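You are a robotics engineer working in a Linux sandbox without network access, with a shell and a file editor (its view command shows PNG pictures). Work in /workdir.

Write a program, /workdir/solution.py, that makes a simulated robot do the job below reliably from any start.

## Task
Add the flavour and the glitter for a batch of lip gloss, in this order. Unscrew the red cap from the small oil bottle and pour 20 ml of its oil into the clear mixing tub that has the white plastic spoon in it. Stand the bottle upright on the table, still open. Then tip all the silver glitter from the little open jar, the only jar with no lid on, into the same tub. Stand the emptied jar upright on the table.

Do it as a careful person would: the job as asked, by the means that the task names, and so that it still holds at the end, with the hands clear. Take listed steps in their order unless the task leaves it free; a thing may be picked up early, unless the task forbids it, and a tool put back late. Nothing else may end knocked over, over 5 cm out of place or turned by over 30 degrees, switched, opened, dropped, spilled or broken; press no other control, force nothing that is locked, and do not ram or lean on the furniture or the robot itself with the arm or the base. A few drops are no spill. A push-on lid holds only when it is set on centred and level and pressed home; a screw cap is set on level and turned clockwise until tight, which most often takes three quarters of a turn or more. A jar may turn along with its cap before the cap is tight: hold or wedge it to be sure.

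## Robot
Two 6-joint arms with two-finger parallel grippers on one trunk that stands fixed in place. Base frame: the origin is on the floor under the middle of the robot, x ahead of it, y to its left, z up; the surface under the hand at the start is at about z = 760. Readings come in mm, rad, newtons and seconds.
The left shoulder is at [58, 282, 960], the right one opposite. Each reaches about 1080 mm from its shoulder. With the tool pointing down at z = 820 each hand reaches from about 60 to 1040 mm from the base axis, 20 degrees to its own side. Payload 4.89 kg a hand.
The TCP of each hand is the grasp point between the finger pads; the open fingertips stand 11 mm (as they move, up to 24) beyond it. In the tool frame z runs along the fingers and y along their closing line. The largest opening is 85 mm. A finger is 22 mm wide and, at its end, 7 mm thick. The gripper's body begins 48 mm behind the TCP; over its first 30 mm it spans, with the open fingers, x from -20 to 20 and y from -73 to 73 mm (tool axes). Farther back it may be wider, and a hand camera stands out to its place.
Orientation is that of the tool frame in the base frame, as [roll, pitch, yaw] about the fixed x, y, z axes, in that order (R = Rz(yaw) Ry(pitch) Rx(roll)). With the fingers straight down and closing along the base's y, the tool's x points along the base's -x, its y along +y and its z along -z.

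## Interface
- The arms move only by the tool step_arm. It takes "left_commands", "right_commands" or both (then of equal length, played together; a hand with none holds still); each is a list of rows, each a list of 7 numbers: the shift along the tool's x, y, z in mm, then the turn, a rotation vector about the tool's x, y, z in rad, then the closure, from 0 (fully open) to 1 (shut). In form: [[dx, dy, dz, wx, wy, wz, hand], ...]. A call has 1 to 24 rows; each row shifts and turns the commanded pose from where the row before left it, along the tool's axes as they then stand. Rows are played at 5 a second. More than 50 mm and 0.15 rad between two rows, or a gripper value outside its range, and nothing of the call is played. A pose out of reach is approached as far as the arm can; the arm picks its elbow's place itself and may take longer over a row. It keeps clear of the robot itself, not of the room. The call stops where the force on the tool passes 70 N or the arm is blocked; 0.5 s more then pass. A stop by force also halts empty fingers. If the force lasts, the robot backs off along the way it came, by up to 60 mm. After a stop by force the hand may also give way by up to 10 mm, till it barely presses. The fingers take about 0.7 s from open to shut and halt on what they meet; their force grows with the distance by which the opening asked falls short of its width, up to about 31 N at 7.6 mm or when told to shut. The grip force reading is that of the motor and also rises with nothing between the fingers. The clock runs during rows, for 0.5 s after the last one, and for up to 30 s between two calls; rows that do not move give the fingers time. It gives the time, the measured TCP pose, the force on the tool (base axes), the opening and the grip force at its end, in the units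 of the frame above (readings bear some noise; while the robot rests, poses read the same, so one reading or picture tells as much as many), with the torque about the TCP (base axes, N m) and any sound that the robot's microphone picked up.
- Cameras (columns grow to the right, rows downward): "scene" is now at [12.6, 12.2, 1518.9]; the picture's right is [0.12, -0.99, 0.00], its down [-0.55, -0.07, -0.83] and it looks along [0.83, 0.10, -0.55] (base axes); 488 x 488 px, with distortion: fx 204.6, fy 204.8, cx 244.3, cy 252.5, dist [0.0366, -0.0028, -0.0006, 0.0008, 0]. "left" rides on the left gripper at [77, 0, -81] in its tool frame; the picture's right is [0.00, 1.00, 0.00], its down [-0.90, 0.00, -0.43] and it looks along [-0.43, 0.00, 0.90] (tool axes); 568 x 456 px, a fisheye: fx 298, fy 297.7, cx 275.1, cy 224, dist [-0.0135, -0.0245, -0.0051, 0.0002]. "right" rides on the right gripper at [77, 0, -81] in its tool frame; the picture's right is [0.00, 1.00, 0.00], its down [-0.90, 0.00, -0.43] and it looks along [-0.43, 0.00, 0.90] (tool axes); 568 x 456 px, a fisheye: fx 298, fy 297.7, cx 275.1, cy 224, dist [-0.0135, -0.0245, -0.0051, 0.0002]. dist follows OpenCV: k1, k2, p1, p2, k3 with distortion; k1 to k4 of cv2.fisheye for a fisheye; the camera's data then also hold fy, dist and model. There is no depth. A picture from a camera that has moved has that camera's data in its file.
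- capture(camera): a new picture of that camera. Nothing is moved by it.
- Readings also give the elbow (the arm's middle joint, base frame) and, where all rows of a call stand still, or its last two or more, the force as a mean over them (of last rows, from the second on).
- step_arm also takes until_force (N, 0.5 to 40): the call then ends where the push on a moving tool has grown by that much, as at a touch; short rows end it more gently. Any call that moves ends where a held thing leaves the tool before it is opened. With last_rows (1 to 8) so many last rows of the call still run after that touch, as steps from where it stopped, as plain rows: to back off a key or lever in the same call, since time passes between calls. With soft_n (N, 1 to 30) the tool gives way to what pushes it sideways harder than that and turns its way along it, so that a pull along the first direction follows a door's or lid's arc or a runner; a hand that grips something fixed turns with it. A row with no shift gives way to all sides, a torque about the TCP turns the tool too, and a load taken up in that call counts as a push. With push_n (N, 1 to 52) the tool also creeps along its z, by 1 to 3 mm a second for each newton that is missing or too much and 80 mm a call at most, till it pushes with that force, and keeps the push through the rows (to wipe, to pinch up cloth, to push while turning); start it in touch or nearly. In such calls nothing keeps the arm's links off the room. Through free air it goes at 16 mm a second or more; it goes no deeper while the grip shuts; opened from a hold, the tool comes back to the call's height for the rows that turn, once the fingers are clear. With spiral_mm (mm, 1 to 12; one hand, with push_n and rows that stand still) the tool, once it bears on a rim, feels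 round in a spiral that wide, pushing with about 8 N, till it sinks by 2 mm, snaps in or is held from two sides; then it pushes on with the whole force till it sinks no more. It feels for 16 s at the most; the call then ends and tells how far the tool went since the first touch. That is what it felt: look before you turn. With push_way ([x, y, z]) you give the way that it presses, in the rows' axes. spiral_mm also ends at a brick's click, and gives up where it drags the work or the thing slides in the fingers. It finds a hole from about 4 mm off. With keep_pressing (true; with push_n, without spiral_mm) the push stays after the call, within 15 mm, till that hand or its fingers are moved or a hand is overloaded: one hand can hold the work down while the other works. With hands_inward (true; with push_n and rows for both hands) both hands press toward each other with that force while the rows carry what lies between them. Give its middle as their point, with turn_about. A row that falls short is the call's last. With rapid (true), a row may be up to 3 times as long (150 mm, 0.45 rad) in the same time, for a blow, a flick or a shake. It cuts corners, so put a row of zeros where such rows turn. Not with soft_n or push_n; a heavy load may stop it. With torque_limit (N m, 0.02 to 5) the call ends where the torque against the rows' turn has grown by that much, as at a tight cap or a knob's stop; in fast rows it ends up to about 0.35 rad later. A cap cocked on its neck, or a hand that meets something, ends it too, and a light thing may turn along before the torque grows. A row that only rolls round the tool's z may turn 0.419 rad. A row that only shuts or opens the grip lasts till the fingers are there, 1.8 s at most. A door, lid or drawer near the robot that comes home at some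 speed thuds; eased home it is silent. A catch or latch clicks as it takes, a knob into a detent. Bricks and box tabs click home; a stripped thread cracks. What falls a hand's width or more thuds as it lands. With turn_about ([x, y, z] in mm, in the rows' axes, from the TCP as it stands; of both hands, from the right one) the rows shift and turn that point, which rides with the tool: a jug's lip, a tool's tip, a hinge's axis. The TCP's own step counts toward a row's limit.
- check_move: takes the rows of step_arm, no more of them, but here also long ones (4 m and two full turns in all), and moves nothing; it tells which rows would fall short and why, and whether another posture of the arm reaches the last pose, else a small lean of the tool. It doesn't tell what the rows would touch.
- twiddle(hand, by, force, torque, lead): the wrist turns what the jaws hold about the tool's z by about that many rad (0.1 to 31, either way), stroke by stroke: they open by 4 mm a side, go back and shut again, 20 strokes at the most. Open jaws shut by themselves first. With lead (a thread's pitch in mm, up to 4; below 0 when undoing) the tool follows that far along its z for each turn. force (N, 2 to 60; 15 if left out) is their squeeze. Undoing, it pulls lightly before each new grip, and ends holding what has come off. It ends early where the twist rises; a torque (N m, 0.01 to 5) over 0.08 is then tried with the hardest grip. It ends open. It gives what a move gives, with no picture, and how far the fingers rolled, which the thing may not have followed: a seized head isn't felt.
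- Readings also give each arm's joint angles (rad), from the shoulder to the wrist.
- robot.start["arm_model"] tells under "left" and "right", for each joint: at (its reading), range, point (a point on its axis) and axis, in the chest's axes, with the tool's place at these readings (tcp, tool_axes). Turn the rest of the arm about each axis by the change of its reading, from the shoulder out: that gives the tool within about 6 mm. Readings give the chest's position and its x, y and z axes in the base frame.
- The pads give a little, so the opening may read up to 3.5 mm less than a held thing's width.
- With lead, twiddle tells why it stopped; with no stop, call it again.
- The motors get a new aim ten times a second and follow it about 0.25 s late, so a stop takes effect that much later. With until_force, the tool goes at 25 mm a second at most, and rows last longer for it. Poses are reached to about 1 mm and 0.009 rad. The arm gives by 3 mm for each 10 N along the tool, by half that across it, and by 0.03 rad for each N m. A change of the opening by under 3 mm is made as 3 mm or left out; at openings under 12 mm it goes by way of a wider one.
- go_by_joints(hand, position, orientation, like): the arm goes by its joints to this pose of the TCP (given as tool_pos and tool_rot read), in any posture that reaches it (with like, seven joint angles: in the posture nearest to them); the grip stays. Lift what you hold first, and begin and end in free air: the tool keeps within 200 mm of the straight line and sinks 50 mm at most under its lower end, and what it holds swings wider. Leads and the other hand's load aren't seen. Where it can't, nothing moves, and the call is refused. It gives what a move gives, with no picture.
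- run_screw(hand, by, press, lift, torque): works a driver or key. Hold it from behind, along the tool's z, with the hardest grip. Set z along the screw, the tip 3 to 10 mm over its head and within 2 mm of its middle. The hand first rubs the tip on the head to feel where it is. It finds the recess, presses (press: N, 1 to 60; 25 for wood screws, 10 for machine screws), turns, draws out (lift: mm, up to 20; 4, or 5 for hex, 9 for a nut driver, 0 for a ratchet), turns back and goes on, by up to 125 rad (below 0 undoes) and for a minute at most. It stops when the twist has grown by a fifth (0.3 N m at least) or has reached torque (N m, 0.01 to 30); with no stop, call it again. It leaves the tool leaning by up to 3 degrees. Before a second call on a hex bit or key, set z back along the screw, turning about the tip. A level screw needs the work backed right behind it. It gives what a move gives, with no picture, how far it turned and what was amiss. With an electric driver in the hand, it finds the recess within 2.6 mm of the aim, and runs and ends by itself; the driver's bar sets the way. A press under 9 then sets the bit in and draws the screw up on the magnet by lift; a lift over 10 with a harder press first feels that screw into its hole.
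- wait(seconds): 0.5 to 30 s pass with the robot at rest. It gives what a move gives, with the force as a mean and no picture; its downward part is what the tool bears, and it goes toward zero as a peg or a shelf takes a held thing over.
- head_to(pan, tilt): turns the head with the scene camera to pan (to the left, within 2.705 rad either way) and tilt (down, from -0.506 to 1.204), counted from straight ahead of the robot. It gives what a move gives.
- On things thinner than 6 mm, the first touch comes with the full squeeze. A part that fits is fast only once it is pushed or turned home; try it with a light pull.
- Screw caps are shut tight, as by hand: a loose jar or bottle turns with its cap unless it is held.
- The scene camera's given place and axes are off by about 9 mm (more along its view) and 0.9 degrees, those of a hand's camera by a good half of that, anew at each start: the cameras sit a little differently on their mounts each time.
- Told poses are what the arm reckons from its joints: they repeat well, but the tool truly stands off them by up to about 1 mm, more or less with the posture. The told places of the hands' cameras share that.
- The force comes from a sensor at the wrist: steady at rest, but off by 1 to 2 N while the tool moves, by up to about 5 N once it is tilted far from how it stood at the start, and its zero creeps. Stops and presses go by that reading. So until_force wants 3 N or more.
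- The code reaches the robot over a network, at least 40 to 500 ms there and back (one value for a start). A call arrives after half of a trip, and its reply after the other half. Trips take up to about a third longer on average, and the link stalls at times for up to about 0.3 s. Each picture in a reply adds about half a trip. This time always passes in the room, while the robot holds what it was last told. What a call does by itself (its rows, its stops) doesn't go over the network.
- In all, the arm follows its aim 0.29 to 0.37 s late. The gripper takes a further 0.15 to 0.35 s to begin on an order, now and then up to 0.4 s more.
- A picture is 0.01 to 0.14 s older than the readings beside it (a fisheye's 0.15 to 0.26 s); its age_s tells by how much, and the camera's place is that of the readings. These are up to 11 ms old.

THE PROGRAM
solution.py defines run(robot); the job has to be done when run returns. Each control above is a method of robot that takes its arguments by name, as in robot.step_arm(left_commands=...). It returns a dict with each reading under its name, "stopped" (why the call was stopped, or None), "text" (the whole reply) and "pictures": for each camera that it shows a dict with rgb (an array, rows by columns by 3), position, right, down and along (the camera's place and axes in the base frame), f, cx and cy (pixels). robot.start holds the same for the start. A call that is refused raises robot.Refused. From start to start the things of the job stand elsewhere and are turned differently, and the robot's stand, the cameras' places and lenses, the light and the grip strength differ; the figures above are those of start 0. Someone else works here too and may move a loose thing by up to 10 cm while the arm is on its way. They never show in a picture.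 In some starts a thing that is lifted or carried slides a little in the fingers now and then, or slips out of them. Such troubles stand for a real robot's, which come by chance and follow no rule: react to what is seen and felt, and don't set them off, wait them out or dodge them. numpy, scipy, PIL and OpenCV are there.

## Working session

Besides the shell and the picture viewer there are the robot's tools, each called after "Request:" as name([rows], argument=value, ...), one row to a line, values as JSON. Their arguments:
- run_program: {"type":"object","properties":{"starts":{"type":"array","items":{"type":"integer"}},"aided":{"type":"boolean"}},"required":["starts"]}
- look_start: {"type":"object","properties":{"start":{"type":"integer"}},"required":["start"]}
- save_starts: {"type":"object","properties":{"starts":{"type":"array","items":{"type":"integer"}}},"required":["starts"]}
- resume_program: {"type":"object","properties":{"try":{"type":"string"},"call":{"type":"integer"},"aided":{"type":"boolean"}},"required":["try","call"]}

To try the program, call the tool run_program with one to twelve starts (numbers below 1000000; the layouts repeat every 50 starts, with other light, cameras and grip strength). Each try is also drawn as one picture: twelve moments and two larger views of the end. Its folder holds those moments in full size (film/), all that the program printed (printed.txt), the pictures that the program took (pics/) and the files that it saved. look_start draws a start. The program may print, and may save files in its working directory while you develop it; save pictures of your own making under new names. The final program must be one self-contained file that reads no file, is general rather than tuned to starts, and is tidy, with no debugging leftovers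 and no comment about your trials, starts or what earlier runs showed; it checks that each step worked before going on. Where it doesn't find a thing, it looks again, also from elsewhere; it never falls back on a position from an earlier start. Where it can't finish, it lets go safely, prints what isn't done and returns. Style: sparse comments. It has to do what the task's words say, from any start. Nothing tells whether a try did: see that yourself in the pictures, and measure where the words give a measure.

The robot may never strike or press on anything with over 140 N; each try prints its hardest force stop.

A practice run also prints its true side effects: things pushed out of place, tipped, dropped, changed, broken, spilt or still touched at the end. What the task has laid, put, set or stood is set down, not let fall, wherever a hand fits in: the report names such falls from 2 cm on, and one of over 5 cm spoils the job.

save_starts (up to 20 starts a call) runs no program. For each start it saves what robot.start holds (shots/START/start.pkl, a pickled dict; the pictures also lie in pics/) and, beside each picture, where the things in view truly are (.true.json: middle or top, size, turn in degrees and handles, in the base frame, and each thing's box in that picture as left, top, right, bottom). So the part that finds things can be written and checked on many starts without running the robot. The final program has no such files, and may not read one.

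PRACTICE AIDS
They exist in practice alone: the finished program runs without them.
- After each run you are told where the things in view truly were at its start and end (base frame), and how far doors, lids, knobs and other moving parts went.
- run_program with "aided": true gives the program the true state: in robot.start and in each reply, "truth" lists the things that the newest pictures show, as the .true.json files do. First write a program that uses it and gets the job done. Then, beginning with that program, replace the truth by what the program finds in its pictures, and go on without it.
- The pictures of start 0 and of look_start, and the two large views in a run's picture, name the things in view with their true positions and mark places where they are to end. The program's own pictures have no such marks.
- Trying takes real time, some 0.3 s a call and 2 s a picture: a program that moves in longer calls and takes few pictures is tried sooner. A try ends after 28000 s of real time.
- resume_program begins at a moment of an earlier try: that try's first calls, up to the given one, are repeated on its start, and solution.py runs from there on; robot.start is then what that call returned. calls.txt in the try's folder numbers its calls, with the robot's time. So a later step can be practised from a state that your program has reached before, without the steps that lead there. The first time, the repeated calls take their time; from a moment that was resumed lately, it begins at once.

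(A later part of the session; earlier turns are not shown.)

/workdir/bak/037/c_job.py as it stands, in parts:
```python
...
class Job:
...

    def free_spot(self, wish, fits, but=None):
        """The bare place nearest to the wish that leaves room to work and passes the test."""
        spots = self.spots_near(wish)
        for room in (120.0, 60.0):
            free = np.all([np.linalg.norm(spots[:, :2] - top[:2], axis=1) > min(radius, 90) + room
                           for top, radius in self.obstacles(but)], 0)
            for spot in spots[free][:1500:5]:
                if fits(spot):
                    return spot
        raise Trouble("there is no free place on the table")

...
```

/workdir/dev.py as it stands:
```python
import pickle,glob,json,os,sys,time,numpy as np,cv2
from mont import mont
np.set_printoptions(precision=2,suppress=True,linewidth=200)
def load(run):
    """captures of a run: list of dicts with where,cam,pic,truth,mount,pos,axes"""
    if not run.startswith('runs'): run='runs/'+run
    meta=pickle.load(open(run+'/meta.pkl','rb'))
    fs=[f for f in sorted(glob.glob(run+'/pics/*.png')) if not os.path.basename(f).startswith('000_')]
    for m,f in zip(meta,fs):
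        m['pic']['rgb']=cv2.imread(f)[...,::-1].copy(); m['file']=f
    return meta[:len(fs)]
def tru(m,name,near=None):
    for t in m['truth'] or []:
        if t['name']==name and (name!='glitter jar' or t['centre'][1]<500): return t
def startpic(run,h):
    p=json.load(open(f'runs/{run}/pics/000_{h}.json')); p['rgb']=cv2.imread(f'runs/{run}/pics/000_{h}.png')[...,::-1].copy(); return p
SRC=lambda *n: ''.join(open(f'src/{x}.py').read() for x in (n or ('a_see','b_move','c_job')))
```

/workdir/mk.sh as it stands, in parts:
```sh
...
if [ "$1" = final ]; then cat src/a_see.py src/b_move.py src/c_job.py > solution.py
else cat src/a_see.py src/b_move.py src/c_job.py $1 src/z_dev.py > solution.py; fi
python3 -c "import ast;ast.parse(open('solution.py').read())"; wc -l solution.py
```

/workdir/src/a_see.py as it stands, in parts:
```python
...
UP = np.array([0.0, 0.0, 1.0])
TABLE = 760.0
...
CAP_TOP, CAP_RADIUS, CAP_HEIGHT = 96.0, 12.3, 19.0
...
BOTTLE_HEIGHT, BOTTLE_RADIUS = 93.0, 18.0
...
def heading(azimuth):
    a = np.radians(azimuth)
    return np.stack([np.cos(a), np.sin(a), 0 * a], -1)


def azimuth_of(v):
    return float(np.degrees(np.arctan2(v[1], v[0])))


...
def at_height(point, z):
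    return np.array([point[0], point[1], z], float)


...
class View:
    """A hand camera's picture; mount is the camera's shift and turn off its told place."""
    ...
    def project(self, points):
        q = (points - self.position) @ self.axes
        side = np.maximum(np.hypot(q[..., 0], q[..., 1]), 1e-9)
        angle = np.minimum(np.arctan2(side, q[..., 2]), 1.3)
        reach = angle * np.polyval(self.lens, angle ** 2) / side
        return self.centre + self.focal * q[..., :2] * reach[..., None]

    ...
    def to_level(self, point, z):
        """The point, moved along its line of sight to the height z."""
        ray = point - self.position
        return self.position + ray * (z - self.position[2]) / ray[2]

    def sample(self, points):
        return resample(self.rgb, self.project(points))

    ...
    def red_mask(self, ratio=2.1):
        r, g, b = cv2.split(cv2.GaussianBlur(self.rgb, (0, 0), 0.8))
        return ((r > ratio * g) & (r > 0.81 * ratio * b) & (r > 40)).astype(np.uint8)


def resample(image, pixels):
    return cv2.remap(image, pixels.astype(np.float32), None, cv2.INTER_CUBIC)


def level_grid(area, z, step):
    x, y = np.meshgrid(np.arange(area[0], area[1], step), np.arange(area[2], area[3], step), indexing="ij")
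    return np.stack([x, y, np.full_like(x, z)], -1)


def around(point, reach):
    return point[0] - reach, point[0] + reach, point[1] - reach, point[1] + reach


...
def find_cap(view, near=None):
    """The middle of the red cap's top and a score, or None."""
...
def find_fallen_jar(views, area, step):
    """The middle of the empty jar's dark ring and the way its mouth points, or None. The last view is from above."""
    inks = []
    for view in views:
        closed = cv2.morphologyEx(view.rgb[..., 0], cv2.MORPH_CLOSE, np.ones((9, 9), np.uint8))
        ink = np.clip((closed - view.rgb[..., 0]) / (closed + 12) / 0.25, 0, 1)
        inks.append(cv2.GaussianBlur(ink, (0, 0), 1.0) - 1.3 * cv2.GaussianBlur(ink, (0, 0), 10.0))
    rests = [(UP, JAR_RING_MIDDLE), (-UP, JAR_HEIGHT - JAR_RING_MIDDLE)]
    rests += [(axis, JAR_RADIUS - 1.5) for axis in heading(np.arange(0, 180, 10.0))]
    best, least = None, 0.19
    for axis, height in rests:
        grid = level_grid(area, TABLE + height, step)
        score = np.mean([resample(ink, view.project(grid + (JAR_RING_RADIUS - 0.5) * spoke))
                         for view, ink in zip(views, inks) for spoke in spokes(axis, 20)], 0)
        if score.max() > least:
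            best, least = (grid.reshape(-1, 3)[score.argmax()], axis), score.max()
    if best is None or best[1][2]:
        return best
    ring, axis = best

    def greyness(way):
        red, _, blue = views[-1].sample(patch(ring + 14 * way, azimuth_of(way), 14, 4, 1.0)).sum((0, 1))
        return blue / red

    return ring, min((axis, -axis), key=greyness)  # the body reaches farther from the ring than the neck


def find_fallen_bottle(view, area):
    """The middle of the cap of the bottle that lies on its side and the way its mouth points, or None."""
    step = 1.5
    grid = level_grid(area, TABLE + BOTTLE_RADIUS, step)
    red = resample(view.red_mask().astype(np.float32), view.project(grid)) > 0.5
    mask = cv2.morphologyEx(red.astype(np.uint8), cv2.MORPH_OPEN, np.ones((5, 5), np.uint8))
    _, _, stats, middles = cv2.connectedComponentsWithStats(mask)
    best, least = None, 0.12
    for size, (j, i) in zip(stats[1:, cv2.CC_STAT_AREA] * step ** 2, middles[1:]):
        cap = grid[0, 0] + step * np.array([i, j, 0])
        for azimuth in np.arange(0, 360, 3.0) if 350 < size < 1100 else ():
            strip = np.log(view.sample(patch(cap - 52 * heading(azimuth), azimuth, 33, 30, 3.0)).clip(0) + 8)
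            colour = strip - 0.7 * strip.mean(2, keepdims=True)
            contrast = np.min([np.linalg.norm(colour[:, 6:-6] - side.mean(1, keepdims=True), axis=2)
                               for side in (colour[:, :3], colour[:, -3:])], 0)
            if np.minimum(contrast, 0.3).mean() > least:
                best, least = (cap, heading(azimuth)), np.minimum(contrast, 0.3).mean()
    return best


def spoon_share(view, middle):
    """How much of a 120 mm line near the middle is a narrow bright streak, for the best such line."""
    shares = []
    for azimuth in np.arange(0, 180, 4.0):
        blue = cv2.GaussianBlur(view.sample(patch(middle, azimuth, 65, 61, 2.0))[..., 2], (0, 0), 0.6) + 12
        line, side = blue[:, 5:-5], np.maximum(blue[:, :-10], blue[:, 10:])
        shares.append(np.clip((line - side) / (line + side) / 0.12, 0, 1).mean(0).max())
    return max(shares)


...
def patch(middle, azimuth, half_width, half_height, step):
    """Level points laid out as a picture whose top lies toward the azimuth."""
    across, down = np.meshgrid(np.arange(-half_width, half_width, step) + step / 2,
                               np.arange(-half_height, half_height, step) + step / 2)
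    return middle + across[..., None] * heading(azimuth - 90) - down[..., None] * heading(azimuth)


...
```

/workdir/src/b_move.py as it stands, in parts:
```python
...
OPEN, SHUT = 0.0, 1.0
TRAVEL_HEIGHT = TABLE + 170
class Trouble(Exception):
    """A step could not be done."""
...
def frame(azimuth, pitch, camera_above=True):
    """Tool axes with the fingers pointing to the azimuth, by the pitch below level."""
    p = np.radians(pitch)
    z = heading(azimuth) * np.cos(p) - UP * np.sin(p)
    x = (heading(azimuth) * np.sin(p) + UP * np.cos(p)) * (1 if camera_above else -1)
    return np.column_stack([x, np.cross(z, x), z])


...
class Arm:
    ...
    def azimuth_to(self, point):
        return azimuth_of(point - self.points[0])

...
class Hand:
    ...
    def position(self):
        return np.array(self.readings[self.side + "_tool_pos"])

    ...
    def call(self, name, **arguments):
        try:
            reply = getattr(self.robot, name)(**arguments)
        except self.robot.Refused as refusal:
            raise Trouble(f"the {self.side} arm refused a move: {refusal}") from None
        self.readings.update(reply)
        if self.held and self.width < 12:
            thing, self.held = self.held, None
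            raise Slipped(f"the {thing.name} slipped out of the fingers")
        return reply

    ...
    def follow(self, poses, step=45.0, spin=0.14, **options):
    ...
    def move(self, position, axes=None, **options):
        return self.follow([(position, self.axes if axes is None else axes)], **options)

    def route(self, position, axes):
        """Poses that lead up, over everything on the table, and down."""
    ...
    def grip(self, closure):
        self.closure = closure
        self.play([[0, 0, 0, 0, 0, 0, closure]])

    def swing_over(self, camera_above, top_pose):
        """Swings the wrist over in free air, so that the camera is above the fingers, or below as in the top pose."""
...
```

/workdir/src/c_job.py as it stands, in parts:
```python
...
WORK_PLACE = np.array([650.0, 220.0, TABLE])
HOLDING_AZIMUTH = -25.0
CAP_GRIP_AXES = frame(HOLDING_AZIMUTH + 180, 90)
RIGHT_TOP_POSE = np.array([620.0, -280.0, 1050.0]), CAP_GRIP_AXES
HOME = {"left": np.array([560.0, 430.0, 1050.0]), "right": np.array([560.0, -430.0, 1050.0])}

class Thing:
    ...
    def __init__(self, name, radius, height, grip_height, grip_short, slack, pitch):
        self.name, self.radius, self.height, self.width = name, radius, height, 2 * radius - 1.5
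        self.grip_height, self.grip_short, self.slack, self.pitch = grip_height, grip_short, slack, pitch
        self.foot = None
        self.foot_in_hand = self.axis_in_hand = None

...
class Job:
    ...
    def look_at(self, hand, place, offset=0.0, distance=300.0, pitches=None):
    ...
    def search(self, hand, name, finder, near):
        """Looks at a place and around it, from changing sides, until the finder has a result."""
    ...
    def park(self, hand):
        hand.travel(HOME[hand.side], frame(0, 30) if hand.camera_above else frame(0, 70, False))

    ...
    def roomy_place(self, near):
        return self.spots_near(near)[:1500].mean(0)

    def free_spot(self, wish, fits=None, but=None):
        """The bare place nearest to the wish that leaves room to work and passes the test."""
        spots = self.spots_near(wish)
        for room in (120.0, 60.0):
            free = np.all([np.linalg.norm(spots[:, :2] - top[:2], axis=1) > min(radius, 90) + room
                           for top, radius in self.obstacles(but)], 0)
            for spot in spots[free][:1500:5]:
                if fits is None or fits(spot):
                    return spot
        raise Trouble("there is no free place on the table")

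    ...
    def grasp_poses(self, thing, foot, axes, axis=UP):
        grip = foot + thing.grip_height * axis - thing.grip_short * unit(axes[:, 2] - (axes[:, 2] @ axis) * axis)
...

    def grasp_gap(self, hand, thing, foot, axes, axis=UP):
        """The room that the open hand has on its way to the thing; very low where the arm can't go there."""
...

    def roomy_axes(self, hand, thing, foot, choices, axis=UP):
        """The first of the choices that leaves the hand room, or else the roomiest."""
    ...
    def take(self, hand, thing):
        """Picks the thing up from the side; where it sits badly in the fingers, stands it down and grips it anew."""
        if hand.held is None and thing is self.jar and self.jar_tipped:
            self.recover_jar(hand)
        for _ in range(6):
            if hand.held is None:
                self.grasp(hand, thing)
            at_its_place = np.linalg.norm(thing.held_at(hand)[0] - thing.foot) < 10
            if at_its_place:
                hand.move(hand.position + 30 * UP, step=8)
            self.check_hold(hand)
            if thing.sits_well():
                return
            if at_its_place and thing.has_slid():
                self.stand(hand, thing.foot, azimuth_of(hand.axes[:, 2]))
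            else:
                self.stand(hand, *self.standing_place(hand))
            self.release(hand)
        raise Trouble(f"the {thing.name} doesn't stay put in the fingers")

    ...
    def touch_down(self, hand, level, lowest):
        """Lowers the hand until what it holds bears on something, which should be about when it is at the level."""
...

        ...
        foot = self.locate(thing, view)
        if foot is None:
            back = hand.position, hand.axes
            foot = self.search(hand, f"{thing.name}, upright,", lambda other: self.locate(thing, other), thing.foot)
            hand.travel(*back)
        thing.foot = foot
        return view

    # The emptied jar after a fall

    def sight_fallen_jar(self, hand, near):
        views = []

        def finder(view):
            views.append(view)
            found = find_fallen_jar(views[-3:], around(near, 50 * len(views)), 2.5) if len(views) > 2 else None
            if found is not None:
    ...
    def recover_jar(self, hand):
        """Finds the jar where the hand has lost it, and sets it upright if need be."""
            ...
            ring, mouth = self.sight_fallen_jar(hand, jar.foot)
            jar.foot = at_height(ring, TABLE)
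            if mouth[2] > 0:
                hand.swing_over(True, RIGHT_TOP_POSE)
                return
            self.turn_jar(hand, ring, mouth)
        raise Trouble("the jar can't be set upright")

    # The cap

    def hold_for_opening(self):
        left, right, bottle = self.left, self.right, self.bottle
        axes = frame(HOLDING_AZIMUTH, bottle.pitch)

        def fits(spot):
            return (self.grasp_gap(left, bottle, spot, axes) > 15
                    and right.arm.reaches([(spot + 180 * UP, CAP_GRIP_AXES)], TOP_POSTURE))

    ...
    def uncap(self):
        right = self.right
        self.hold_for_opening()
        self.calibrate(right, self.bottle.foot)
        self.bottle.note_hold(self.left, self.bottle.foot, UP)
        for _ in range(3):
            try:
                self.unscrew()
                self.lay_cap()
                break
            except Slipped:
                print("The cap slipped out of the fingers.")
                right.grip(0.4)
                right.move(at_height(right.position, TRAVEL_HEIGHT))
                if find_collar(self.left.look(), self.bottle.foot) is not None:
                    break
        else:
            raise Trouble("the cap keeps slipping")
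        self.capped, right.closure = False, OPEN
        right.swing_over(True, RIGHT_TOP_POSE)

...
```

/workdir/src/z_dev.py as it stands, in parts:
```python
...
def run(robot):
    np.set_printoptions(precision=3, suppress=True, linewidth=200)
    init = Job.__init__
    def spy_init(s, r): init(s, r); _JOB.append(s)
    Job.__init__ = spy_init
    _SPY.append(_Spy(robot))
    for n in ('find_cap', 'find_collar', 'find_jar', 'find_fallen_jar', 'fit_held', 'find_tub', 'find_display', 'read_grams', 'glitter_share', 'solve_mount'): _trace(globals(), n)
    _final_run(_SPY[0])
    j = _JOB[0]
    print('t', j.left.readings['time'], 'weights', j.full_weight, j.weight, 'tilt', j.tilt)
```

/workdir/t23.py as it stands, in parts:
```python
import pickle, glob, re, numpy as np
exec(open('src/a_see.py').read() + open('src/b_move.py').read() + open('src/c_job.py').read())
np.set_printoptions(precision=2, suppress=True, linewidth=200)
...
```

View /workdir/pics/fb.png

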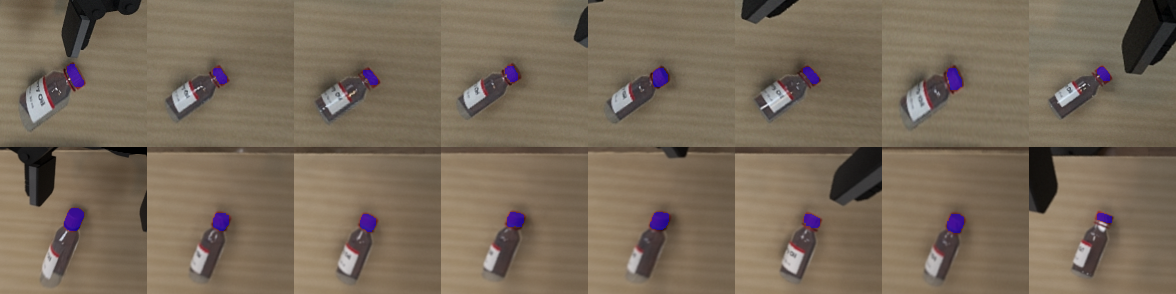

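```bash
cd /workdir && python3 - <<'EOF'
p='src/a_see.py'
s=open(p).read()
old=s[s.index('def find_fallen_bottle'):s.index('def spoon_share(')]
new='''def body_contrast(view, cap, azimuth):
    """How well a strip that leads to the lying cap stands out from both its sides; the black fingers don't count."""
    strip = np.log(view.sample(patch(cap - 52 * heading(azimuth), azimuth, 33, 30, 3.0)).clip(0) + 8)
    steps = [strip[:, 6:-6] - side.mean(1, keepdims=True) for side in (strip[:, :3], strip[:, -3:])]
    contrast = [np.linalg.norm(step - 0.7 * step.mean(2, keepdims=True), axis=2) * (step[..., 0] > -0.9)
                for step in steps]
    return float(np.min(contrast, 0).clip(0, 0.3).mean())


def find_fallen_bottle(view, area):
    """The middle of the capped bottle and the way its mouth points, or None."""
    upright = find_cap(view)
    if upright is not None:
        return view.to_level(upright[0], TABLE + CAP_TOP) - CAP_TOP / 2 * UP, UP
    step = 1.5
    grid = level_grid(area, TABLE + BOTTLE_RADIUS, step)
    red = resample(view.red_mask().astype(np.float32), view.project(grid)) > 0.5
    mask = cv2.morphologyEx(red.astype(np.uint8), cv2.MORPH_OPEN, np.ones((5, 5), np.uint8))
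    _, _, stats, middles = cv2.connectedComponentsWithStats(mask)
    caps = [grid[0, 0] + step * np.array([i, j, 0])
            for size, (j, i) in zip(stats[1:, cv2.CC_STAT_AREA], middles[1:]) if 200 < size * step ** 2 < 1100]
    best, least = None, 0.15
    for cap in caps:
        for azimuth in np.arange(0, 360, 3.0):
            contrast = body_contrast(view, cap, azimuth)
            if contrast > least:
                best, least = (cap - (CAP_TOP - CAP_HEIGHT) / 2 * heading(azimuth), heading(azimuth)), contrast
    return best


'''
s=s.replace(old,new,1)
s=s.replace('''    """The middle of the empty jar's dark ring and the way its mouth points, or None. The last view is from above."""''',
'''    """The middle of the empty jar, by its dark ring, and the way its mouth points, or None. Last view from above."""''')
s=s.replace('''    return ring, min((axis, -axis), key=greyness)  # the body reaches farther from the ring than the neck''',
'''    mouth = min((axis, -axis), key=greyness)  # the body reaches farther from the ring than the neck
    return ring - 4 * mouth, mouth''')
open(p,'w').write(s)

p='src/b_move.py'
s=open(p).read()
s=s.replace('''            thing, self.held = self.held, None
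            raise Slipped''','''            thing, self.held = self.held, None
            thing.lost = True
            raise Slipped''')
open(p,'w').write(s)

p='src/c_job.py'
s=open(p).read()
s=s.replace('''RIGHT_TOP_POSE = np.array([620.0, -280.0, 1050.0]), CAP_GRIP_AXES
''','''TURNING_PITCH = 27.0
TOP_POSE = {"left": (np.array([620.0, 280.0, 1050.0]), frame(180 - HOLDING_AZIMUTH, 90)),
            "right": (np.array([620.0, -280.0, 1050.0]), CAP_GRIP_AXES)}
''')
s=s.replace('''        self.foot = None
        self.foot_in_hand''','''        self.foot, self.lost = None, False
        self.foot_in_hand''')
s=s.replace('''        if hand.held is None and thing is self.jar and self.jar_tipped:
            self.recover_jar(hand)
''','''        if thing.lost and (self.jar_tipped if thing is self.jar else self.capped):
            self.recover(hand, thing)
        thing.lost = False
''')
old=s[s.index('    # The emptied jar after a fall'):s.index('    # The cap\n')]
new='''    # The capped bottle or the emptied jar after a fall

    def sight_fallen(self, hand, thing):
        views = []

        def from_above(found):
            return self.look_at(hand, found[0], 0, 60.0, (50, 40) if hand.camera_above else (90, 75))

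        def jar_finder(view):
            views.append(view)
            found = find_fallen_jar(views[-3:], around(thing.foot, 50 * len(views)), 2.5) if len(views) > 2 else None
            return found and find_fallen_jar(views[-3:] + [from_above(found)], around(found[0], 25), 1.0)

        def bottle_finder(view):
            found = find_fallen_bottle(view, around(thing.foot, 300))
            return found and find_fallen_bottle(from_above(found), around(found[0], 110))

        hand.move(at_height(hand.position, max(hand.position[2], TRAVEL_HEIGHT)))
        hand.grip(OPEN)
        return self.search(hand, f"fallen {thing.name}", jar_finder if thing is self.jar else bottle_finder, thing.foot)

    def hang_over(self, hand, place):
        hand.follow(hand.route(at_height(place, TRAVEL_HEIGHT), frame(hand.arm.azimuth_to(place), 90, False)), step=25)

    def turn_up(self, hand, thing, middle, mouth):
        """Gives the thing a quarter turn: from its mouth onto its side, or from its side onto its foot."""
        def sideways(place, pitch):
            inward = 1 if hand is self.right else -1
            return [frame(hand.arm.azimuth_to(place) + inward * offset, pitch) for offset in (75, 60, -70, 90, -55)]

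        def fits(place):
            return any(self.grasp_gap(hand, thing, place, axes) > 10 for axes in sideways(place, turned_pitch))

        hand.swing_over(False, TOP_POSE[hand.side])
        self.hang_over(hand, middle)
        if mouth[2] == 0:
            foot, axis = at_height(middle - thing.grip_height * mouth, TABLE + 26 - thing.grip_short), mouth
            choices = [frame(azimuth_of(mouth) + offset, TURNING_PITCH + 90) for offset in (0, 8, -8, 16, -16)]
            turned_pitch = TURNING_PITCH
        else:
            foot, axis, choices = thing.foot, UP, sideways(middle, TURNING_PITCH)
            turned_pitch = TURNING_PITCH + 90
        axes = self.roomy_axes(hand, thing, foot, choices, axis)
        spot = self.free_spot(self.roomy_place(middle) if thing is self.jar else WORK_PLACE, fits, but=thing)
        turned = self.roomy_axes(hand, thing, spot, sideways(spot, turned_pitch))
        poses = self.grasp_poses(thing, foot - 2 * axes[:, 2], axes, axis)
        hand.follow(hand.route(*poses[0]) + poses[1:], step=25)
        hand.grip(SHUT)
        if abs(hand.width - thing.width) < 4:
            level = TABLE + thing.grip_height + 5
            hand.move(at_height(hand.position, TRAVEL_HEIGHT), step=25)
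            self.hang_over(hand, spot)
            hand.follow([(hand.position, turned), (at_height(spot, level + 23), turned)], step=25)
            self.touch_down(hand, level, level - 17)
            thing.foot = spot
        hand.grip(OPEN)
        hand.move(at_height(hand.position, TRAVEL_HEIGHT), step=25)
        self.hang_over(hand, thing.foot)

    def recover(self, hand, thing):
        """Finds the thing where the hand has lost it, and sets it upright if need be."""
        thing.foot = at_height(hand.position, TABLE)
        self.park(self.left if hand is self.right else self.right)
        for _ in range(6):
            middle, mouth = self.sight_fallen(hand, thing)
            thing.foot = at_height(middle, TABLE)
            if mouth[2] > 0:
                hand.swing_over(True, TOP_POSE[hand.side])
                return
            self.turn_up(hand, thing, middle, mouth)
        raise Trouble(f"the {thing.name} can't be set upright")

'''
s=s.replace(old,new,1)
s=s.replace('right.swing_over(True, RIGHT_TOP_POSE)','right.swing_over(True, TOP_POSE["right"])')
s=s.replace('''    def free_spot(self, wish, fits=None, but=None):''','''    def free_spot(self, wish, fits, but=None):''')
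s=s.replace('''                if fits is None or fits(spot):''','''                if fits(spot):''')
open(p,'w').write(s)
s=open('src/z_dev.py').read()
s=s.replace("'find_fallen_jar',","'find_fallen_jar', 'find_fallen_bottle',")
open('src/z_dev.py','w').write(s)
EOF
grep -n "RIGHT_TOP_POSE\|recover_jar\|turn_jar" src/*.py; awk 'length>120' src/[abc]*.py
cat > t42.py <<'EOF'
import glob, json, pickle
from dev import *
exec(SRC())
def pic(f):
    p=json.load(open(f[:-3]+'json')); p['rgb']=cv2.imread(f)[...,::-1].copy(); return p
for run,n,near in (('042_start12111',14,[690,350]),('024_start352',9,[650,280])):
    for f in sorted(glob.glob(f'runs/{run}/pics/*_left.png'))[-n:]:
        v=View(pic(f),np.zeros(6)); t=time.time(); r=find_fallen_bottle(v,around(near,300))
        extra=''
        if r and r[1][2]==0:
            cap=r[0]+38.5*r[1]; a=azimuth_of(r[1]); extra=round(body_contrast(v,cap,a),2), round(max(body_contrast(v,cap,a+d) for d in range(30,331,3)),2)
        print(f[-12:], r and (r[0], round(azimuth_of(r[1])), r[1][2]), extra)
EOF
python3 t42.py
```

```text
019_left.png (array([699.68, 354.74, 808.  ]), 0, np.float64(1.0)) 
021_left.png (array([700.1 , 353.78, 808.  ]), 0, np.float64(1.0)) 
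028_left.png (array([708.62, 339.22, 808.  ]), 0, np.float64(1.0)) 
031_left.png (array([707.76, 338.89, 808.  ]), 0, np.float64(1.0)) 
033_left.png (array([703.08, 338.75, 808.  ]), 0, np.float64(1.0)) 
037_left.png None 
044_left.png (array([696.38, 407.  , 778.  ]), 126, np.float64(0.0)) (0.25, 0.13)
048_left.png (array([693.74, 402.53, 778.  ]), 123, np.float64(0.0)) (0.28, 0.1)
052_left.png (array([696.34, 408.23, 778.  ]), 123, np.float64(0.0)) (0.27, 0.13)
055_left.png (array([690.92, 399.23, 778.  ]), 123, np.float64(0.0)) (0.27, 0.09)
058_left.png (array([696.34, 400.54, 778.  ]), 123, np.float64(0.0)) (0.28, 0.09)
062_left.png (array([694.68, 408.23, 778.  ]), 126, np.float64(0.0)) (0.27, 0.12)
065_left.png (array([701.02, 402.61, 778.  ]), 126, np.float64(0.0)) (0.26, 0.13)
069_left.png (array([693.65, 406.2 , 778.  ]), 126, np.float64(0.0)) (0.28, 0.1)
035_left.png (array([636.92, 284.36, 808.  ]), 0, np.float64(1.0)) 
043_left.png (array([601.78, 257.21, 778.  ]), 159, np.float64(0.0)) (0.27, 0.07)
048_left.png (array([605.12, 257.44, 778.  ]), 159, np.float64(0.0)) (0.27, 0.07)
051_left.png (array([606.46, 257.26, 778.  ]), 159, np.float64(0.0)) (0.27, 0.08)
055_left.png (array([602.43, 257.87, 778.  ]), 159, np.float64(0.0)) (0.26, 0.08)
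058_left.png (array([604.19, 254.26, 778.  ]), 159, np.float64(0.0)) (0.26, 0.08)
062_left.png (array([604.36, 261.68, 778.  ]), 159, np.float64(0.0)) (0.27, 0.1)
065_left.png (array([607.66, 257.03, 778.  ]), 159, np.float64(0.0)) (0.27, 0.07)
068_left.png (array([599.4 , 258.89, 778.  ]), 159, np.float64(0.0)) (0.26, 0.09)
```

```bash
cd /workdir; ls; ls bak runs | tail -80; wc -l src/*; cat mk.sh
```

```text
am.py
ana.py
bak
body.py
cam0.py
dev.py
ends.py
inlog.sh
lib0.py
mk.sh
mont.py
pics
rect0.py
runs
shots
solution.py
src
start0
t1.py
t10.py
t11.py
t12.py
t13.py
t14.py
t15.py
t16.py
t17.py
t18.py
t19.py
t2.py
t20.py
t21.py
t22.py
t23.py
t24.py
t25.py
t26.pkl
t26.py
t27.py
t28.py
t29.py
t3.py
t30.pkl
t30.py
t31.py
t32.pkl
t32.py
t33.py
t34.py
t35.py
t36.py
t37.py
t4.py
t40.py
t41.py
t42.py
t43.py
t5.py
t6.py
t7.py
t8.py
t9.py
tr.py
x_drop.py
x_fake.py
x_fake2.py
x_gentle.py
x_probe.py
x_spill.py
031_start1
031_start13
031_start22
031_start28
031_start4
031_start7
032_start1
033_start1
033_start13
033_start19
033_start28
033_start7
033_start9
034_start1
035_start1
035_start13
035_start7
035_start9
036_start13
036_start19
036_start28
036_start3
036_start36
036_start7
037_start32
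037_start38
037_start5427
037_start6101
037_start6204
037_start6308
037_start6411
037_start6517
037_start6620
037_start6726
037_start6833
037_start6937
038_start6101
038_start6308
038_start6517
038_start6620
038_start6726
038_start6937
039_start6411
039_start6517
039_start6620
039_start6726
040_start40
040_start41
040_start42
040_start43
040_start44
040_start45
040_start46
040_start47
040_start48
040_start49
041_start10041
041_start10148
041_start10232
041_start10302
041_start10417
041_start10518
041_start10643
041_start10733
041_start10821
041_start10900
041_start11046
041_start11112
042_start11201
042_start11303
042_start11404
042_start11505
042_start11606
042_start11707
042_start11808
042_start11909
042_start12010
042_start12111
042_start12213
042_start12314
  464 src/a_see.py
  230 src/b_move.py
  636 src/c_job.py
   46 src/z_dev.py
 1376 total
#!/bin/bash
# mk.sh [final|extra.py]: builds solution.py
cd /workdir
if [ "$1" = final ]; then cat src/a_see.py src/b_move.py src/c_job.py > solution.py
else cat src/a_see.py src/b_move.py src/c_job.py $1 src/z_dev.py > solution.py; fi
python3 -c "import ast;ast.parse(open('solution.py').read())"; wc -l solution.py
```

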